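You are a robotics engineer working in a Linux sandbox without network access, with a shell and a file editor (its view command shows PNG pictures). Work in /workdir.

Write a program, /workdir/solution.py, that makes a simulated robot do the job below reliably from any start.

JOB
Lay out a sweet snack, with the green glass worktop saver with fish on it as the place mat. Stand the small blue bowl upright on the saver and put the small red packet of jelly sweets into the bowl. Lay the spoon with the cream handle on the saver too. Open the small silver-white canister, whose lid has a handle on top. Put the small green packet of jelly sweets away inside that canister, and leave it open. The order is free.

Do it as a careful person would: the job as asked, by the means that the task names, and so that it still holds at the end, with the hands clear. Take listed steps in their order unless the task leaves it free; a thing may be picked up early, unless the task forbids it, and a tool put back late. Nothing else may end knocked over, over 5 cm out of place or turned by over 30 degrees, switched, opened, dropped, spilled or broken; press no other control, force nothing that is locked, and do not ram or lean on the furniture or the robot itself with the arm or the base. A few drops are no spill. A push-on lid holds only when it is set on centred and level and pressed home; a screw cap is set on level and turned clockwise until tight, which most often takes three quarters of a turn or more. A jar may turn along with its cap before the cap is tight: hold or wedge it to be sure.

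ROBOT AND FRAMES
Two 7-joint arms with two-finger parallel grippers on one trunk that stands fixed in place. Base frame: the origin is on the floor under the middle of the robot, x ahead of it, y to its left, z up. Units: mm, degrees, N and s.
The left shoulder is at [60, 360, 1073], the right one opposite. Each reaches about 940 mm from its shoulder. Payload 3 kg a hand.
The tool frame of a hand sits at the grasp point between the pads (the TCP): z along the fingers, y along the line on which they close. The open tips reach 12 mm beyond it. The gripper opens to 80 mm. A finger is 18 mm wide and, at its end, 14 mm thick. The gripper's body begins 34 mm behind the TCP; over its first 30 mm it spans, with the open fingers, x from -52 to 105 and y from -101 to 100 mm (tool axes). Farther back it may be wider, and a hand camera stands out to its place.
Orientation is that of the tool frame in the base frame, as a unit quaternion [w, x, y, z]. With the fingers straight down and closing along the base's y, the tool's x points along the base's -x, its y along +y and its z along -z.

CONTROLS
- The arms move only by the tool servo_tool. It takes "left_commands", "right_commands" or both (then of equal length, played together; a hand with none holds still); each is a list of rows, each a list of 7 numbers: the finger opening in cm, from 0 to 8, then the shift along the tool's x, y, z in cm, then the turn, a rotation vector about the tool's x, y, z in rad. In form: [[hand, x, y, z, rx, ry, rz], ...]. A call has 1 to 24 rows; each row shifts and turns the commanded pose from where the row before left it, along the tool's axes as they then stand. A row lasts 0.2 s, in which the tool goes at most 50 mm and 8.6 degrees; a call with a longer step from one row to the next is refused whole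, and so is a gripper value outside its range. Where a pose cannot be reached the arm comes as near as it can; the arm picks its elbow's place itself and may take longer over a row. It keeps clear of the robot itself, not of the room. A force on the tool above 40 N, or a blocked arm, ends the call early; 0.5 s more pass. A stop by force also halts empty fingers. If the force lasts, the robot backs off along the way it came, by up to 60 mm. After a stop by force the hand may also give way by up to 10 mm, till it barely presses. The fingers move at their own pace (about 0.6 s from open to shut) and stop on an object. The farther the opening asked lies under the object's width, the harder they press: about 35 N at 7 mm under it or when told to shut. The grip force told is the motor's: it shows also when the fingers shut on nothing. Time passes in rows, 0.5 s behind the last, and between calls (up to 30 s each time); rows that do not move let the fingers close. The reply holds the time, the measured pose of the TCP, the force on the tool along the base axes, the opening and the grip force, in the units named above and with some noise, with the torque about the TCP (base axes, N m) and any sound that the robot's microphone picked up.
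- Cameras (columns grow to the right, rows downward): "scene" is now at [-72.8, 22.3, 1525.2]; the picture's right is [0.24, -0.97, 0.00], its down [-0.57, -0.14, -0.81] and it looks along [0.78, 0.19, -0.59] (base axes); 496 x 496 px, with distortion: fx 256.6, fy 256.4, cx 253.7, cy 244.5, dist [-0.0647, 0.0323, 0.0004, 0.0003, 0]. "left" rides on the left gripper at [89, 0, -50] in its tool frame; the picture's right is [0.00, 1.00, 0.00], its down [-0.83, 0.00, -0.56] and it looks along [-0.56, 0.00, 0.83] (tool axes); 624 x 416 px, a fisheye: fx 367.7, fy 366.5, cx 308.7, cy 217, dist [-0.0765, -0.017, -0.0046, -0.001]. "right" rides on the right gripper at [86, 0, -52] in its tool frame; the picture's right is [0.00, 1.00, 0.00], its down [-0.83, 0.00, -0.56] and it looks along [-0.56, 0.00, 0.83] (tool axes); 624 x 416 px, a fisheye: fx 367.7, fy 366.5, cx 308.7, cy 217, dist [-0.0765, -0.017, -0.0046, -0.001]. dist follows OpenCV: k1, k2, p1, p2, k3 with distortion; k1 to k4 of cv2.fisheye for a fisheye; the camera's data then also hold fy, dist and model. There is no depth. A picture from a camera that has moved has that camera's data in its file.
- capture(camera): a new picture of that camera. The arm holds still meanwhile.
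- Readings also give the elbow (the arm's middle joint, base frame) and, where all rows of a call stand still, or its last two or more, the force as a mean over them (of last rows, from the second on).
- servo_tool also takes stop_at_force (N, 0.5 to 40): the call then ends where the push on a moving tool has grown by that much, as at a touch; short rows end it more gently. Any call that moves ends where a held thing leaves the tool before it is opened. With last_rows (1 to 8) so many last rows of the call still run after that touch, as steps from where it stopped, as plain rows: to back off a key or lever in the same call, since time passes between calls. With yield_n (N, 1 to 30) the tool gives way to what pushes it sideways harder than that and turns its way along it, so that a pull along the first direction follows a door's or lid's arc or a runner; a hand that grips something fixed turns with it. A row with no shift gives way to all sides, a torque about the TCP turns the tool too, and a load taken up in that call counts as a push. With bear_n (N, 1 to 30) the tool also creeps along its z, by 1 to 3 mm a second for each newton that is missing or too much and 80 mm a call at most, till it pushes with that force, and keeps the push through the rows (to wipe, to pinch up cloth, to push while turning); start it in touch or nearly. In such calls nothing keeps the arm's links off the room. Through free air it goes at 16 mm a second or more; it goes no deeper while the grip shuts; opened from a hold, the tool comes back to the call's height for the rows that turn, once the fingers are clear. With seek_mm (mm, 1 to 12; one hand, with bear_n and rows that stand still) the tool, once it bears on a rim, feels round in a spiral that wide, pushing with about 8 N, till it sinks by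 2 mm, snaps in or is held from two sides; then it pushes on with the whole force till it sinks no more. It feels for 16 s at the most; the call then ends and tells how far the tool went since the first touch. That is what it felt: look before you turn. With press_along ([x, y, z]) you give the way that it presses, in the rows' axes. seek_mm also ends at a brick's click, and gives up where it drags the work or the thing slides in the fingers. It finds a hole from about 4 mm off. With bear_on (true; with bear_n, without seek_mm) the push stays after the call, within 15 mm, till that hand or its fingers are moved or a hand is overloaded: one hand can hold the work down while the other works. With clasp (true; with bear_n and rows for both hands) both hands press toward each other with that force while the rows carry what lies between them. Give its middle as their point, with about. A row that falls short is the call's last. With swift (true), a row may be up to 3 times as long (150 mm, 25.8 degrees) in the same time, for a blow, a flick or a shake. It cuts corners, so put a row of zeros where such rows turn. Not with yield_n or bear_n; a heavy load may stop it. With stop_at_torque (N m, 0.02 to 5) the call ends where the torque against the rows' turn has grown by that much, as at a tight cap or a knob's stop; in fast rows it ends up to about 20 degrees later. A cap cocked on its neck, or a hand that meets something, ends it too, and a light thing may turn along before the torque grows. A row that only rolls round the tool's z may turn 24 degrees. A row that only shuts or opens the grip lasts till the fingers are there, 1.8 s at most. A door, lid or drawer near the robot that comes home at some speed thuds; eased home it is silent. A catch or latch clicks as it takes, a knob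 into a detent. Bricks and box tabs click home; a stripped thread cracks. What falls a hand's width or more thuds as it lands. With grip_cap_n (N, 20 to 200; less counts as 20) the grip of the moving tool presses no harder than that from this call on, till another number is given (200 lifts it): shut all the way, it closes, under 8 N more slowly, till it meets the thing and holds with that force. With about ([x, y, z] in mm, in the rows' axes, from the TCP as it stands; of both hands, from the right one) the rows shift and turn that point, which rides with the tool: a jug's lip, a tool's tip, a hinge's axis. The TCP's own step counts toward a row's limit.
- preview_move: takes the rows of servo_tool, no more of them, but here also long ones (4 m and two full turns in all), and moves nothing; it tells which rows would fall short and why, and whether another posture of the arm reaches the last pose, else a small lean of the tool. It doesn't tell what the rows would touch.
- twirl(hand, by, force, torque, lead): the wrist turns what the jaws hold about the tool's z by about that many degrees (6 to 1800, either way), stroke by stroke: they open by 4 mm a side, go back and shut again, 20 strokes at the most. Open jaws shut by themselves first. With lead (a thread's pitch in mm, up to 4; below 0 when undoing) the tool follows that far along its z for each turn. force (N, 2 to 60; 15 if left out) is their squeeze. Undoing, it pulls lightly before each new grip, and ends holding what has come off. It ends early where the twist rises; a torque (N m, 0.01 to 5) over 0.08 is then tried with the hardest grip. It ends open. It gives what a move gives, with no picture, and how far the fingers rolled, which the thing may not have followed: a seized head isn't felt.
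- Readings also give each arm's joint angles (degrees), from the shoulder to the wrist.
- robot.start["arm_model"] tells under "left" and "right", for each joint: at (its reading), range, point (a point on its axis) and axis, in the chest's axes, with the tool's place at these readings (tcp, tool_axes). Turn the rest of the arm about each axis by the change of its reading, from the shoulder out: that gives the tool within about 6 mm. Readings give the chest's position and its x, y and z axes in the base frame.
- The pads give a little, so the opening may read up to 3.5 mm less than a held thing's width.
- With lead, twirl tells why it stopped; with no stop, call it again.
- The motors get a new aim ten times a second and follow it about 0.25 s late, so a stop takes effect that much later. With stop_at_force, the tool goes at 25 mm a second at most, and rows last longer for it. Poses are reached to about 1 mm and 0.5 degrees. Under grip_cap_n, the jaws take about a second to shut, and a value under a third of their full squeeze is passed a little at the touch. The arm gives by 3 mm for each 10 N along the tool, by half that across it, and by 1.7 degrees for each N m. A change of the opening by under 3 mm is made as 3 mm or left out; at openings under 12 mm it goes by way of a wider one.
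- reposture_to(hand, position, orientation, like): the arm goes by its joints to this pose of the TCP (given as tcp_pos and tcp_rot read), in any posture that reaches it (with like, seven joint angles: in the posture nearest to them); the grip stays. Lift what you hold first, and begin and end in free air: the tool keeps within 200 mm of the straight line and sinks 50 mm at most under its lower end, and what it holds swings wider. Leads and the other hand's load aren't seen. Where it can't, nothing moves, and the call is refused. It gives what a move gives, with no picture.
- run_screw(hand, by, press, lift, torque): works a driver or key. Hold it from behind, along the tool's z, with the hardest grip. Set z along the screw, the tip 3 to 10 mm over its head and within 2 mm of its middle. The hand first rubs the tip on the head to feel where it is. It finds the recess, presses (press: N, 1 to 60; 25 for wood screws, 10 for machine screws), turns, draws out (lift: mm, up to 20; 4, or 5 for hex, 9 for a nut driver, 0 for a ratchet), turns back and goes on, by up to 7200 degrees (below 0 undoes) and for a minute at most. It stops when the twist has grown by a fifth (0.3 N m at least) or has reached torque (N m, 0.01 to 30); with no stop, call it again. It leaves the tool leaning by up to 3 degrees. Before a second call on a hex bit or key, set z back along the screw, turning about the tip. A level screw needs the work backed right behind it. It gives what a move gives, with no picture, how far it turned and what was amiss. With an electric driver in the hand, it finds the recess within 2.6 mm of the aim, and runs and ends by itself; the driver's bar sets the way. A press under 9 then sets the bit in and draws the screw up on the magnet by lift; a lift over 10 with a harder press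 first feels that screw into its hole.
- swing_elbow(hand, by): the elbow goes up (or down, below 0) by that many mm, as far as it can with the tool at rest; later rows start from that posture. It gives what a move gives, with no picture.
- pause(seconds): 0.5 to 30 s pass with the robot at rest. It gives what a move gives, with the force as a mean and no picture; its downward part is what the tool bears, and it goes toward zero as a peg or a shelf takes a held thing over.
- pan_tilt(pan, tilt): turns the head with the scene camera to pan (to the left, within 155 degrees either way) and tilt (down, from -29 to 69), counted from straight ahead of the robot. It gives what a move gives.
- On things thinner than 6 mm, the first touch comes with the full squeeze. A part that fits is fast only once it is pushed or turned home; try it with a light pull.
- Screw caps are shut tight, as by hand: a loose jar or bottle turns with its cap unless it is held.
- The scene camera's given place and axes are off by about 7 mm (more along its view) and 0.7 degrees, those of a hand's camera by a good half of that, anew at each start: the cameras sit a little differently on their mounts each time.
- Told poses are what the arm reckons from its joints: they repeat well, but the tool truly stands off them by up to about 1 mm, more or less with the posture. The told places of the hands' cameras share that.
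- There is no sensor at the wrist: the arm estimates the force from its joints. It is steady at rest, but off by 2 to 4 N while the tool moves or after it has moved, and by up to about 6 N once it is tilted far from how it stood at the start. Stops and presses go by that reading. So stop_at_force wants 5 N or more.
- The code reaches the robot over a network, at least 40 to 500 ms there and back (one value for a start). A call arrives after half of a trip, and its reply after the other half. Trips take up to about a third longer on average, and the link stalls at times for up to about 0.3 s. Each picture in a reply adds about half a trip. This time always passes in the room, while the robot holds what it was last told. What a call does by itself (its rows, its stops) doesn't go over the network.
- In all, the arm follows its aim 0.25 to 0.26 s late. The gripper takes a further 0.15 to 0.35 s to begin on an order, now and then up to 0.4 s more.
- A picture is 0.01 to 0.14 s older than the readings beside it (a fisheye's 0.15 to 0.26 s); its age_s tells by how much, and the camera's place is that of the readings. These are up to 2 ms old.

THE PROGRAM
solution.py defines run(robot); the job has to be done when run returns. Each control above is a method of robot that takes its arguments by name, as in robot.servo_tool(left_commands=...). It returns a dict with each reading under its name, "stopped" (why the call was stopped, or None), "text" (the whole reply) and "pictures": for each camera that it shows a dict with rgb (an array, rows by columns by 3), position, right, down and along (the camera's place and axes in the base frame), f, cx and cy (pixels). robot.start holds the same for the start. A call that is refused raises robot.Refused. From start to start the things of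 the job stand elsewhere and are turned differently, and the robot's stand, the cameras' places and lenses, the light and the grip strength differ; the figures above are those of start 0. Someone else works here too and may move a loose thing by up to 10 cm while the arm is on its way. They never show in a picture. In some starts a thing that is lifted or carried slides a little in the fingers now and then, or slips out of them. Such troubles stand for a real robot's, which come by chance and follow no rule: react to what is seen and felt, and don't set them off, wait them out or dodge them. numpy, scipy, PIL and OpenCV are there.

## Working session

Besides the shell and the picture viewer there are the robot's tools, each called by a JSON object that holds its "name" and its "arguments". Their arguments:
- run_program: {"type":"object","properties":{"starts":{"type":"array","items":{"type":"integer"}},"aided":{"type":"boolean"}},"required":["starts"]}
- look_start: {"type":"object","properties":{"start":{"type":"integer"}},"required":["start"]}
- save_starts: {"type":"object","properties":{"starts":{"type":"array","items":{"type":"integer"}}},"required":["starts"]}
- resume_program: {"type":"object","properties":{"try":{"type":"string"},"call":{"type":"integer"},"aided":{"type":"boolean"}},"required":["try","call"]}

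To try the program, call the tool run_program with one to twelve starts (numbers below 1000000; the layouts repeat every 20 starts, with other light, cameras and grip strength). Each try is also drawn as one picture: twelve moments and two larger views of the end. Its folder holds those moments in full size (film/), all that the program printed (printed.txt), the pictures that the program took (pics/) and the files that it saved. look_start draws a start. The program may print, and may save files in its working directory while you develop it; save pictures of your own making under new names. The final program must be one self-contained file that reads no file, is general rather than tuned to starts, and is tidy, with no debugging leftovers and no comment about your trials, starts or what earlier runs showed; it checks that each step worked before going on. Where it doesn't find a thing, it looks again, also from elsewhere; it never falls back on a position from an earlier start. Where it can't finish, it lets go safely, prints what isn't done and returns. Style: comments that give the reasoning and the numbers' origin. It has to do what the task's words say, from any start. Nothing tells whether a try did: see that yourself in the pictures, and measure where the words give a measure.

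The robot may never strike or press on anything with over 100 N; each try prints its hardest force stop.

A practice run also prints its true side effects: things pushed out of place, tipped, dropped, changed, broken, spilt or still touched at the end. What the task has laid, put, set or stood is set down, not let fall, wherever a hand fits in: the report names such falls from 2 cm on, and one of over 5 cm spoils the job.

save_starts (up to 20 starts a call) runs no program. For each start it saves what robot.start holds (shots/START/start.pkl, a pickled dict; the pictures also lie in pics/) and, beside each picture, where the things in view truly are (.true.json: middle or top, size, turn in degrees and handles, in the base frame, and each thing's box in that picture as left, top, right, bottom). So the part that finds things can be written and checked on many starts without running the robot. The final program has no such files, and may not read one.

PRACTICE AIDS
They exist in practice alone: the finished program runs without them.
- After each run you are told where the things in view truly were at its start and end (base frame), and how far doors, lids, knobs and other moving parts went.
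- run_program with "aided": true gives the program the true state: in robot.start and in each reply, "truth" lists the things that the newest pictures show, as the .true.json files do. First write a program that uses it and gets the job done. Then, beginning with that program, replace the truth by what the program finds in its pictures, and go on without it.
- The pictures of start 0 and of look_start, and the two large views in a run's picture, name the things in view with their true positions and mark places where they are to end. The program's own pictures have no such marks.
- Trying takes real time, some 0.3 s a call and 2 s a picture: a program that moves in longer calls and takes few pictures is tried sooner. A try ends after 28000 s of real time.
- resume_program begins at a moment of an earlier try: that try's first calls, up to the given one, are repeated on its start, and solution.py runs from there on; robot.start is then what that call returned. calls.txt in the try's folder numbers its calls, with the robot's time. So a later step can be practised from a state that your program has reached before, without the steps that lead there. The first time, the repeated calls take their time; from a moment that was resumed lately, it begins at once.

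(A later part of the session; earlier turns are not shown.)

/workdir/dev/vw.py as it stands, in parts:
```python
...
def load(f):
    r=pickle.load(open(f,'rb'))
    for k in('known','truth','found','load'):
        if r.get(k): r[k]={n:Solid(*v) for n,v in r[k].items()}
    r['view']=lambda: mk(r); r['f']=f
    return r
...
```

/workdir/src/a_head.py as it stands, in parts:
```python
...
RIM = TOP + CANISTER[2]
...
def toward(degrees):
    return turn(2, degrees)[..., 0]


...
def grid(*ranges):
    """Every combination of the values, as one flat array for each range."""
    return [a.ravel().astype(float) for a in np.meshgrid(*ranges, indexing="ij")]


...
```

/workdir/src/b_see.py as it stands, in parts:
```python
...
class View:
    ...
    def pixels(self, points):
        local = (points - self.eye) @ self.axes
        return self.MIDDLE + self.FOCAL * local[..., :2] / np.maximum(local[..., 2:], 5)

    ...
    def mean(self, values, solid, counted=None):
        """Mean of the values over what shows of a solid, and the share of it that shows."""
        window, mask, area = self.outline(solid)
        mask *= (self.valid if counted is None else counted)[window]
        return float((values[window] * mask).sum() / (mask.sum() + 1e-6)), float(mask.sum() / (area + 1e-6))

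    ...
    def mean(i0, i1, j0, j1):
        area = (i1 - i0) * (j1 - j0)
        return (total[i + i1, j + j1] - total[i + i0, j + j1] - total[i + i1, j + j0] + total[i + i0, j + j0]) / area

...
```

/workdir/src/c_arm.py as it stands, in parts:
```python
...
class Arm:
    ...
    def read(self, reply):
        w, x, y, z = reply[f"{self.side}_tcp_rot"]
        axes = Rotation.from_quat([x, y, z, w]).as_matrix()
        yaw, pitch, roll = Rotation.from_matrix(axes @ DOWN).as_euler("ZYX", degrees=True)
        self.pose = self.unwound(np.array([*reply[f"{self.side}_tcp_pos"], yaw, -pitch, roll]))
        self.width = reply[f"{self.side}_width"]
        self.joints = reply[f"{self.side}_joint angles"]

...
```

View /workdir/v/a.png

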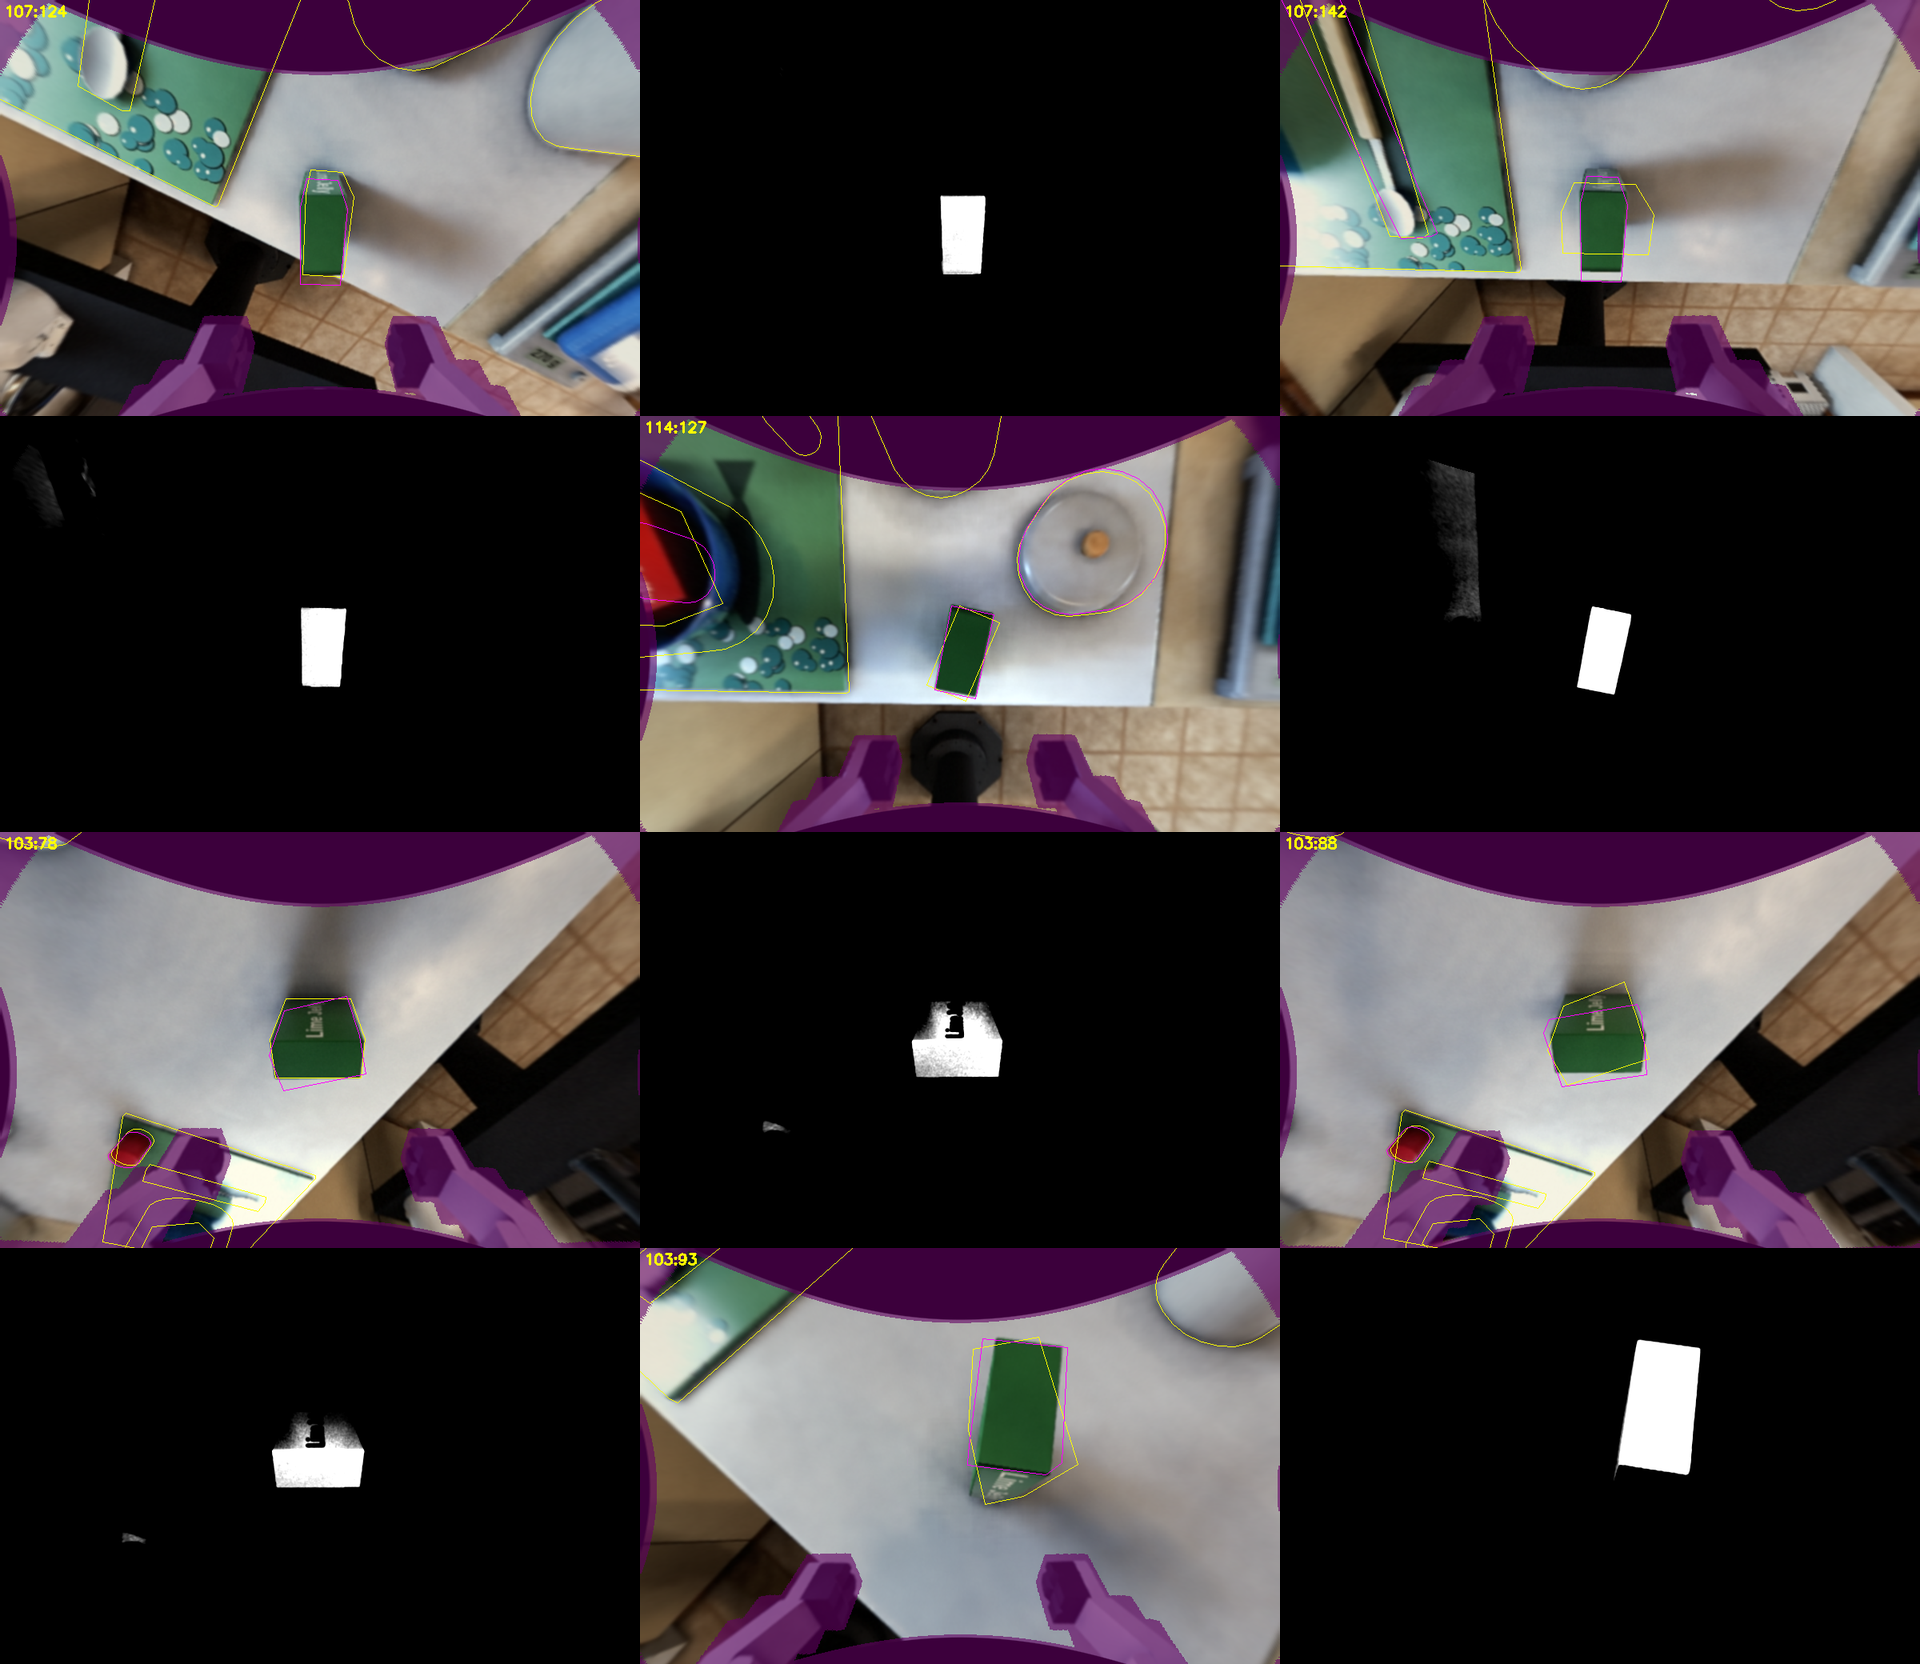

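```bash
cd /workdir; cp -r src old/src_1200; mkdir -p runs/107_start7/late runs/114_start14/late; for f in runs/107_start7/view*.pkl; do n=${f: -7:3}; [ $((10#$n)) -ge 159 ] && mv $f runs/107_start7/late/; done; for f in runs/114_start14/view*.pkl; do n=${f: -7:3}; [ $((10#$n)) -ge 148 ] && mv $f runs/114_start14/late/; done; grep -A9 ROUTE /tmp/md.txt | cut -c1-200
cat > dev/t15.py <<'E'
exec(open('/workdir/dev/vw.py').read().split("if __name__")[0])
def mouth(view,corner):
    ring=toward(np.arange(0,360,7.5))
    def at(values,pts): return cv2.remap(values,view.pixels(pts).astype(np.float32),None,cv2.INTER_LINEAR)
    light=np.where(view.valid,view.light,np.nan).astype(np.float32); light[0]=light[-1]=np.nan; light[:,0]=light[:,-1]=np.nan
    def at(pts): return cv2.remap(light,view.pixels(pts).astype(np.float32),None,cv2.INTER_LINEAR,borderMode=cv2.BORDER_REPLICATE)
    C=np.column_stack(grid(corner[0]+np.arange(40,580,4),corner[1]+np.arange(30,760,4),[RIM]))
    for across in(5,2.5):
        inner,outer=(at(C[:,None]+r*ring) for r in(52-across,52+across))
        step=np.clip((outer-inner)/0.7,-1,1); shown=np.isfinite(step).mean(1); tot=np.nan_to_num(step).mean(1)
        score=tot/(shown+0.15)
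        i=score.argmax(); best=C[i]; res=(score[i].round(2),(tot[i]/(shown[i]+1e-6)).round(2),shown[i].round(2))
        if across==5: r0=res
        C=best+np.column_stack(grid(*[np.arange(-5,6)]*2,[0]))
    return best,r0,res
out=[]
for run in sys.argv[1:]:
  for f in sorted(glob.glob(f'/workdir/runs/{int(run):03d}_*/view*.pkl')):
    r=load(f); v=r['view'](); t=time.time(); b,r0,r1=mouth(v,r['corner']); c=r['truth'].get('canister'); l=r['truth'].get('lid')
    op=c is not None and (l is None or l.foot<1000)
    e=(b-c.centre)[:2] if c is not None else None
    if op or r0[0]>0.45: print(f[14:17],f[-7:-4],'OPEN' if op else '    ',r['held'],b,e,r0,r1,f'{time.time()-t:.2f}')
E
python3 dev/t15.py 8 103 107 114 0
```

```text
ROUTE right [ 744. -196.  931. -232.   12.    0.] [ 610.   27.  956. -100.   12.   -0.] green packet
   1100 rise strain 0.34 {'canister': (6.0, 6.0, 35.0), 'lid': (12.0, 3.0, 5.0), 'worktop': (0.0, 0.0, 169.0), 'counter': (0.0, 0.0, 169.0)}
   1100 cross strain 0.38 {'lid': (5.0, 4.0, 72.0)}
   1100 sink strain 0.05 {}
   1200 rise strain 1.02 {'canister': (6.0, 6.0, 135.0), 'lid': (12.0, 3.0, 104.0), 'worktop': (0.0, 0.0, 327.0), 'counter': (0.0, 0.0, 322.0)}
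   1200 cross strain 1.02 {}
   1200 sink strain 0.87 {}
   1300 rise strain 1.03 {'canister': (6.0, 6.0, 365.0), 'lid': (12.0, 3.0, 335.0), 'worktop': (0.0, 0.0, 399.0), 'counter': (0.0, 0.0, 393.0)}
   1300 cross strain 1.03 {}
   1300 sink strain 1.03 {}
--
ROUTE left [772.  10. 931. 126. -12.   0.] [657.   0. 956. 120. -12.   0.] red packet
   1100 rise strain 0.82 {'canister': (-1.0, -1.0, 34.0), 'lid': (17.0, -5.0, 4.0), 'worktop': (0.0, 0.0, 169.0), 'counter': (0.0, 0.0, 169.0)}
   1100 cross strain 0.82 {'lid': (4.0, 4.0, 104.0)}
   1100 sink strain 0.0 {}
   1200 rise strain 1.02 {'canister': (-1.0, -1.0, 136.0), 'lid': (17.0, -5.0, 105.0), 'worktop': (0.0, 0.0, 313.0), 'counter': (0.0, 0.0, 313.0)}
   1200 cross strain 1.02 {}
   1200 sink strain 0.0 {}
   1300 rise strain 1.03 {'canister': (-1.0, -1.0, 383.0), 'lid': (17.0, -5.0, 354.0), 'worktop': (0.0, 0.0, 385.0), 'counter': (0.0, 0.0, 385.0)}
   1300 cross strain 1.03 {}
   1300 sink strain 0.9 {}
--
ROUTE right [ 871. -170.  931. -190.  -12.    0.] [ 697.   -6.  956. -200.  -12.   -0.] green packet
   1100 rise strain 1.02 {'worktop': (0.0, 0.0, 169.0), 'counter': (0.0, 0.0, 169.0), 'bottles': (6.0, 3.0, 39.0), 'crock': (17.0, 17.0, 34.0)}
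   1100 cross strain 1.02 {}
   1100 sink strain 0.0 {}
   1200 rise strain 1.02 {'worktop': (0.0, 0.0, 315.0), 'counter': (0.0, 0.0, 315.0), 'bottles': (6.0, 3.0, 107.0), 'crock': (17.0, 17.0, 63.0)}
   1200 cross strain 1.02 {}
   1200 sink strain 0.61 {}
   1300 rise strain 1.03 {'worktop': (0.0, 0.0, 388.0), 'counter': (0.0, 0.0, 388.0), 'bottles': (6.0, 3.0, 320.0), 'crock': (17.0, 17.0, 141.0)}
   1300 cross strain 1.03 {}
   1300 sink strain 1.02 {}
008 004      None [ 826.  265. 1045.] [ 16. 320.] (0.54, 0.62, 1.0) (0.41, 0.47, 1.0) 0.30
008 007      None [ 827.  332. 1045.] [ 17. 387.] (0.6, 0.69, 1.0) (0.46, 0.53, 1.0) 0.22
008 022      None [ 818.  321. 1045.] [  8. 376.] (0.51, 0.59, 1.0) (0.4, 0.46, 1.0) 0.21
008 025      None [ 829.  481. 1045.] [ 19. 536.] (0.47, 0.96, 0.15) (0.45, 0.91, 0.15) 0.21
008 030      bowl [ 858.  259. 1045.] [ 48. 314.] (0.52, 0.94, 0.19) (0.36, 0.69, 0.17) 0.21
008 037      None [ 665.  412. 1045.] [-145.  467.] (0.56, 0.64, 1.0) (0.43, 0.49, 1.0) 0.21
008 040      None [ 640.  101. 1045.] [-170.  156.] (0.52, 0.79, 0.29) (0.38, 0.54, 0.35) 0.28
008 047      None [ 664.  357. 1045.] [-146.  412.] (0.57, 0.66, 1.0) (0.42, 0.48, 1.0) 0.22
008 049      None [ 586.   29. 1045.] [-224.   84.] (0.47, 0.68, 0.33) (0.47, 0.68, 0.33) 0.22
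008 054      red packet [ 679.  418. 1045.] [-131.  473.] (0.5, 0.87, 0.21) (0.47, 0.81, 0.21) 0.22
008 061      None [ 670.  415. 1045.] [-140.  470.] (0.87, 1.0, 1.0) (0.8, 0.92, 1.0) 0.21
008 070      green packet [1007.  -50. 1045.] [197.   5.] (0.5, 0.9, 0.19) (0.37, 0.71, 0.17) 0.20
008 077      None [ 666.  333. 1045.] [-144.  388.] (0.8, 0.92, 1.0) (0.62, 0.71, 1.0) 0.16
008 081      None [ 753.  228. 1045.] [-57. 283.] (0.49, 0.69, 0.38) (0.33, 0.46, 0.38) 0.16
008 086 OPEN lid [ 618. -131. 1045.] [-192.  -77.] (0.32, 0.65, 0.15) (0.34, 0.61, 0.19) 0.16
008 093 OPEN None [ 810.  -54. 1045.] [0. 0.] (0.87, 1.0, 1.0) (0.87, 1.0, 1.0) 0.16
008 096 OPEN None [ 811.  -57. 1045.] [ 1. -3.] (0.61, 0.98, 0.25) (0.62, 0.99, 0.25) 0.16
008 098 OPEN None [ 569.   40. 1045.] [-241.   94.] (0.49, 0.68, 0.4) (0.38, 0.53, 0.38) 0.17
008 103 OPEN green packet [ 813.  -52. 1045.] [3. 2.] (0.78, 0.97, 0.6) (0.8, 1.0, 0.6) 0.17
008 111 OPEN None [ 809.  -54. 1045.] [-1.  0.] (0.87, 1.0, 1.0) (0.87, 1.0, 1.0) 0.22
008 114 OPEN None [ 665.  399. 1045.] [-145.  453.] (0.87, 1.0, 1.0) (0.8, 0.92, 1.0) 0.21
103 004      None [1083.  363. 1045.] [159. 464.] (0.53, 0.91, 0.21) (0.36, 0.64, 0.19) 0.21
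103 007      None [ 856.  371. 1045.] [-68. 472.] (0.56, 0.65, 1.0) (0.44, 0.51, 1.0) 0.21
103 009      None [ 849.  314. 1045.] [-75. 415.] (0.5, 0.62, 0.58) (0.37, 0.47, 0.58) 0.21
103 011      None [ 856.  372. 1045.] [-68. 473.] (0.56, 0.65, 1.0) (0.44, 0.5, 1.0) 0.23
103 029      None [ 853.  369. 1045.] [-71. 470.] (0.52, 0.59, 1.0) (0.41, 0.47, 1.0) 0.21
103 044      None [ 680.  404. 1045.] [-244.  505.] (0.56, 0.65, 1.0) (0.4, 0.46, 1.0) 0.23
103 047      None [ 859.   28. 1045.] [-65. 129.] (0.49, 0.92, 0.17) (0.48, 0.9, 0.17) 0.22
103 052      red packet [ 694.  418. 1045.] [-230.  519.] (0.5, 0.91, 0.19) (0.48, 0.82, 0.21) 0.22
103 059      None [ 683.  416. 1045.] [-241.  517.] (0.87, 1.0, 1.0) (0.79, 0.9, 1.0) 0.21
103 068      green packet [ 868.  129. 1045.] [-56. 230.] (0.47, 0.85, 0.19) (0.27, 0.49, 0.19) 0.22
103 076      None [ 677.  328. 1045.] [-247.  429.] (0.81, 0.94, 0.92) (0.62, 0.72, 1.0) 0.22
103 086      None [ 677.  329. 1045.] [-247.  430.] (0.8, 0.95, 0.85) (0.7, 0.82, 0.88) 0.25
103 112      None [ 682.  409. 1045.] [-242.  510.] (0.87, 1.0, 1.0) (0.79, 0.91, 1.0) 0.21
103 114      None [ 693.  315. 1045.] [-231.  416.] (0.8, 1.0, 0.58) (0.77, 0.97, 0.58) 0.21
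103 116      None [ 680.  315. 1045.] [-244.  416.] (0.78, 1.0, 0.52) (0.74, 0.96, 0.52) 0.23
103 118      None [ 684.  384. 1045.] [-240.  485.] (0.87, 1.0, 1.0) (0.73, 0.84, 1.0) 0.22
103 121      None [ 834. -190. 1045.] [-90. -89.] (0.56, 1.0, 0.19) (0.52, 0.93, 0.19) 0.23
103 127      green packet [ 692.  406. 1045.] [-232.  507.] (0.75, 0.95, 0.56) (0.7, 0.89, 0.56) 0.22
103 129      green packet [ 693.  410. 1045.] [-231.  511.] (0.81, 1.0, 0.62) (0.73, 0.91, 0.62) 0.21
103 131      green packet [ 697.  414. 1045.] [-227.  515.] (0.75, 0.99, 0.46) (0.64, 0.84, 0.48) 0.22
103 140      None [ 676.  323. 1045.] [-248.  424.] (0.83, 1.0, 0.77) (0.76, 0.9, 0.79) 0.21
103 151      None [ 678.  329. 1045.] [-246.  430.] (0.76, 0.89, 0.92) (0.63, 0.72, 1.0) 0.22
103 153      None [ 704.  133. 1045.] [-220.  234.] (0.49, 1.0, 0.15) (0.44, 0.9, 0.15) 0.22
107 004      None [ 850.  198. 1045.] [ 39. 382.] (0.49, 0.57, 1.0) (0.37, 0.42, 1.0) 0.22
107 007      None [ 856.  260. 1045.] [ 45. 444.] (0.56, 0.64, 1.0) (0.46, 0.53, 1.0) 0.21
107 025      None [1094. -148. 1045.] [283.  36.] (0.52, 0.79, 0.29) (0.45, 0.68, 0.29) 0.22
107 028      None [ 869.  136. 1045.] [ 58. 320.] (0.49, 0.92, 0.17) (0.46, 0.83, 0.19) 0.22
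107 040      None [ 700.  316. 1045.] [-111.  500.] (0.52, 0.6, 1.0) (0.41, 0.47, 1.0) 0.22
107 055      None [ 700.  316. 1045.] [-111.  500.] (0.83, 0.96, 1.0) (0.72, 0.83, 1.0) 0.21
107 074      None [ 750.  178. 1045.] [-61. 362.] (0.59, 0.89, 0.29) (0.62, 0.91, 0.31) 0.22
107 079 OPEN lid [ 892.  -53. 1045.] [ 81. 131.] (0.2, 0.9, 0.04) (0.22, 1.0, 0.04) 0.28
107 086 OPEN None [ 809. -180. 1045.] [-2.  4.] (0.87, 1.0, 1.0) (0.87, 1.0, 1.0) 0.22
107 089 OPEN None [ 697.  303. 1045.] [-114.  487.] (0.85, 0.98, 1.0) (0.72, 0.83, 1.0) 0.22
107 091 OPEN None [ 691.  312. 1045.] [-120.  496.] (0.84, 0.96, 1.0) (0.71, 0.81, 1.0) 0.20
107 093 OPEN None [ 811. -184. 1045.] [0. 0.] (0.87, 1.0, 1.0) (0.87, 1.0, 1.0) 0.16
107 097 OPEN None [ 654.   67. 1045.] [-157.  251.] (0.36, 0.64, 0.19) (0.35, 0.62, 0.19) 0.16
107 105 OPEN None [ 689.  250. 1045.] [-122.  434.] (0.8, 0.92, 1.0) (0.61, 0.7, 1.0) 0.16
107 108 OPEN None [ 640.   72. 1045.] [-171.  256.] (0.43, 0.74, 0.21) (0.35, 0.62, 0.19) 0.16
107 113 OPEN green packet [ 935.  451. 1045.] [124. 635.] (0.5, 0.89, 0.19) (0.48, 0.86, 0.19) 0.16
107 121 OPEN None [ 686.  250. 1045.] [-125.  434.] (0.81, 0.93, 1.0) (0.63, 0.72, 1.0) 0.16
107 124 OPEN None [ 743.    0. 1045.] [-68. 184.] (0.37, 0.75, 0.15) (0.32, 0.71, 0.12) 0.16
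107 129 OPEN green packet [ 810. -181. 1045.] [-1.  3.] (0.79, 0.97, 0.65) (0.81, 0.99, 0.69) 0.16
107 135 OPEN green packet [ 656.   28. 1045.] [-182.  208.] (0.33, 0.55, 0.23) (0.18, 0.28, 0.27) 0.16
107 139 OPEN None [ 686.  250. 1045.] [-152.  430.] (0.81, 0.93, 1.0) (0.6, 0.69, 1.0) 0.16
107 142 OPEN None [ 589.    6. 1045.] [-249.  186.] (0.49, 0.6, 0.62) (0.37, 0.46, 0.62) 0.17
107 147 OPEN green packet [ 836. -178. 1045.] [-2.  2.] (0.84, 1.0, 0.77) (0.84, 1.0, 0.77) 0.16
107 149 OPEN green packet [ 836. -178. 1045.] [-2.  2.] (0.8, 0.96, 0.79) (0.8, 0.94, 0.81) 0.16
107 151 OPEN green packet [ 840. -178. 1045.] [2. 2.] (0.69, 0.97, 0.38) (0.69, 1.0, 0.33) 0.17
114 004      None [1081.  280. 1045.] [277. 274.] (0.53, 0.77, 0.33) (0.4, 0.59, 0.31) 0.17
114 007      None [ 802. -180. 1045.] [  -2. -186.] (0.66, 0.96, 0.33) (0.5, 0.74, 0.31) 0.17
114 010      None [ 596.  -68. 1045.] [-208.  -74.] (0.57, 0.98, 0.21) (0.53, 0.95, 0.19) 0.16
114 022      None [ 855.  328. 1045.] [ 51. 322.] (0.5, 0.57, 1.0) (0.42, 0.48, 1.0) 0.16
114 025      None [ 863.  455. 1045.] [ 59. 449.] (0.48, 0.97, 0.15) (0.48, 0.97, 0.15) 0.20
114 037      None [ 792. -191. 1045.] [ -12. -197.] (0.66, 0.85, 0.52) (0.51, 0.66, 0.52) 0.16
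114 058      None [ 837. -196. 1045.] [  33. -202.] (0.51, 0.92, 0.19) (0.48, 0.82, 0.21) 0.16
114 064      red packet [ 690.  235. 1045.] [-114.  229.] (0.53, 0.78, 0.31) (0.42, 0.63, 0.29) 0.16
114 073      None [ 657.  202. 1045.] [-147.  196.] (0.54, 0.63, 1.0) (0.43, 0.49, 1.0) 0.21
114 090      None [ 667.  246. 1045.] [-137.  240.] (0.87, 1.0, 1.0) (0.72, 0.83, 1.0) 0.25
114 100      green packet [ 817. -102. 1045.] [  13. -108.] (0.47, 0.73, 0.27) (0.35, 0.54, 0.27) 0.21
114 108      None [ 667.  192. 1045.] [-137.  186.] (0.74, 0.85, 1.0) (0.55, 0.64, 1.0) 0.20
114 111      None [ 712.  179. 1045.] [-92. 173.] (0.63, 0.85, 0.42) (0.53, 0.71, 0.44) 0.16
114 116 OPEN lid [ 703. -131. 1045.] [-101. -137.] (0.23, 0.43, 0.17) (0.25, 0.44, 0.19) 0.16
114 124 OPEN None [ 805.    5. 1045.] [ 1. -1.] (0.87, 1.0, 1.0) (0.87, 1.0, 1.0) 0.16
114 127 OPEN None [ 653.  157. 1045.] [-151.  151.] (0.67, 0.97, 0.33) (0.63, 0.93, 0.31) 0.16
114 133 OPEN None [ 807.    5. 1045.] [ 3. -1.] (0.85, 0.98, 1.0) (0.85, 0.98, 1.0) 0.20
114 136 OPEN None [ 654.  154. 1045.] [-150.  148.] (0.66, 1.0, 0.29) (0.64, 0.96, 0.29) 0.20
114 141 OPEN green packet [ 807.    3. 1045.] [ 3. -3.] (0.71, 0.88, 0.62) (0.71, 0.88, 0.6) 0.26
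000 001      None [ 779.  261. 1045.] [-31. 316.] (0.51, 0.59, 1.0) (0.36, 0.42, 1.0) 0.20
000 010      None [ 982.   76. 1045.] [ 91. 166.] (0.49, 0.64, 0.48) (0.3, 0.39, 0.48) 0.19
000 020      None [1012. -121. 1045.] [ 186. -120.] (0.58, 0.91, 0.27) (0.49, 0.75, 0.27) 0.16
000 040      None [ 715. -249. 1045.] [-81. -76.] (0.49, 0.6, 0.67) (0.42, 0.51, 0.65) 0.15
000 041      None [ 855.  101. 1045.] [ 59. 274.] (0.49, 0.93, 0.17) (0.41, 0.78, 0.17) 0.16
000 050      None [ 613. -162. 1045.] [-286. -100.] (0.47, 0.55, 0.88) (0.36, 0.42, 0.88) 0.20
000 060      None [ 702. -172. 1045.] [ -24. -188.] (0.61, 0.98, 0.25) (0.59, 0.95, 0.25) 0.16
000 061      None [1024.  289. 1045.] [298. 273.] (0.6, 0.94, 0.27) (0.48, 0.74, 0.27) 0.16
000 071      None [ 817.  138. 1045.] [  6. 322.] (0.54, 0.62, 1.0) (0.41, 0.47, 1.0) 0.16
000 101      None [1049.  239. 1045.] [209. 282.] (0.5, 0.95, 0.17) (0.44, 0.9, 0.15) 0.23
000 130      None [ 704. -161. 1045.] [-179. -155.] (0.48, 0.9, 0.17) (0.48, 0.92, 0.17) 0.16
000 131      None [ 966. -119. 1045.] [  83. -113.] (0.48, 0.66, 0.4) (0.29, 0.39, 0.4) 0.16
000 140      None [ 724. -133. 1045.] [ -80. -139.] (0.61, 0.9, 0.31) (0.44, 0.65, 0.31) 0.16
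000 141      None [ 853.  195. 1045.] [ 49. 189.] (0.49, 0.76, 0.27) (0.29, 0.45, 0.27) 0.16
000 160      None [1015.  298. 1045.] [206. 464.] (0.46, 0.57, 0.62) (0.3, 0.37, 0.62) 0.20
000 201      None [ 829.  165. 1045.] [ 19. 220.] (0.48, 0.92, 0.17) (0.43, 0.81, 0.17) 0.16
000 210      None [ 716. -225. 1045.] [-175. -135.] (0.48, 0.92, 0.17) (0.48, 0.97, 0.15) 0.20
000 220      None [1022. -153. 1045.] [ 196. -152.] (0.55, 0.91, 0.23) (0.55, 0.94, 0.21) 0.16
000 230      None [1030. -101. 1045.] [106.   0.] (0.5, 0.69, 0.4) (0.44, 0.61, 0.4) 0.16
000 240      None [ 734. -259. 1045.] [-62. -86.] (0.57, 0.73, 0.52) (0.44, 0.56, 0.52) 0.16
000 250      None [ 599. -146. 1045.] [-300.  -84.] (0.5, 0.6, 0.73) (0.4, 0.48, 0.73) 0.21
000 251      None [ 751.  162. 1045.] [-148.  224.] (0.55, 0.69, 0.6) (0.49, 0.61, 0.6) 0.20
000 270      None [ 700. -198. 1045.] [-111.  -14.] (0.58, 0.85, 0.33) (0.5, 0.75, 0.31) 0.16
000 271      None [1026.  197. 1045.] [215. 381.] (0.54, 0.98, 0.19) (0.46, 0.87, 0.17) 0.16
000 281      None [ 812.  250. 1045.] [-76. 293.] (0.46, 0.53, 1.0) (0.34, 0.39, 1.0) 0.16
000 291      None [ 799.  237. 1045.] [ 37. 198.] (0.47, 0.54, 1.0) (0.37, 0.42, 1.0) 0.20
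000 301      None [ 813.  190. 1045.] [-27. 233.] (0.52, 0.6, 1.0) (0.39, 0.45, 1.0) 0.18
000 311      None [ 807.  235. 1045.] [-97. 194.] (0.56, 0.68, 0.69) (0.46, 0.56, 0.69) 0.19
000 321      None [ 801.  204. 1045.] [-13. 264.] (0.54, 0.63, 0.83) (0.41, 0.48, 0.88) 0.16
000 330      None [ 720. -200. 1045.] [-163. -194.] (0.63, 0.93, 0.31) (0.49, 0.73, 0.31) 0.16
000 350      None [ 726. -166. 1045.] [-145. -237.] (0.49, 0.64, 0.5) (0.36, 0.47, 0.5) 0.19
000 360      None [ 779. -280. 1045.] [ -30. -114.] (0.62, 1.0, 0.25) (0.6, 0.96, 0.25) 0.20
000 361      None [ 874.  176. 1045.] [ 65. 342.] (0.5, 0.8, 0.25) (0.4, 0.64, 0.25) 0.21
000 390      None [ 694. -181. 1045.] [-161. -195.] (0.49, 0.65, 0.44) (0.42, 0.57, 0.44) 0.20
000 391      None [ 864.  172. 1045.] [  9. 158.] (0.49, 0.94, 0.17) (0.42, 0.8, 0.17) 0.21
```

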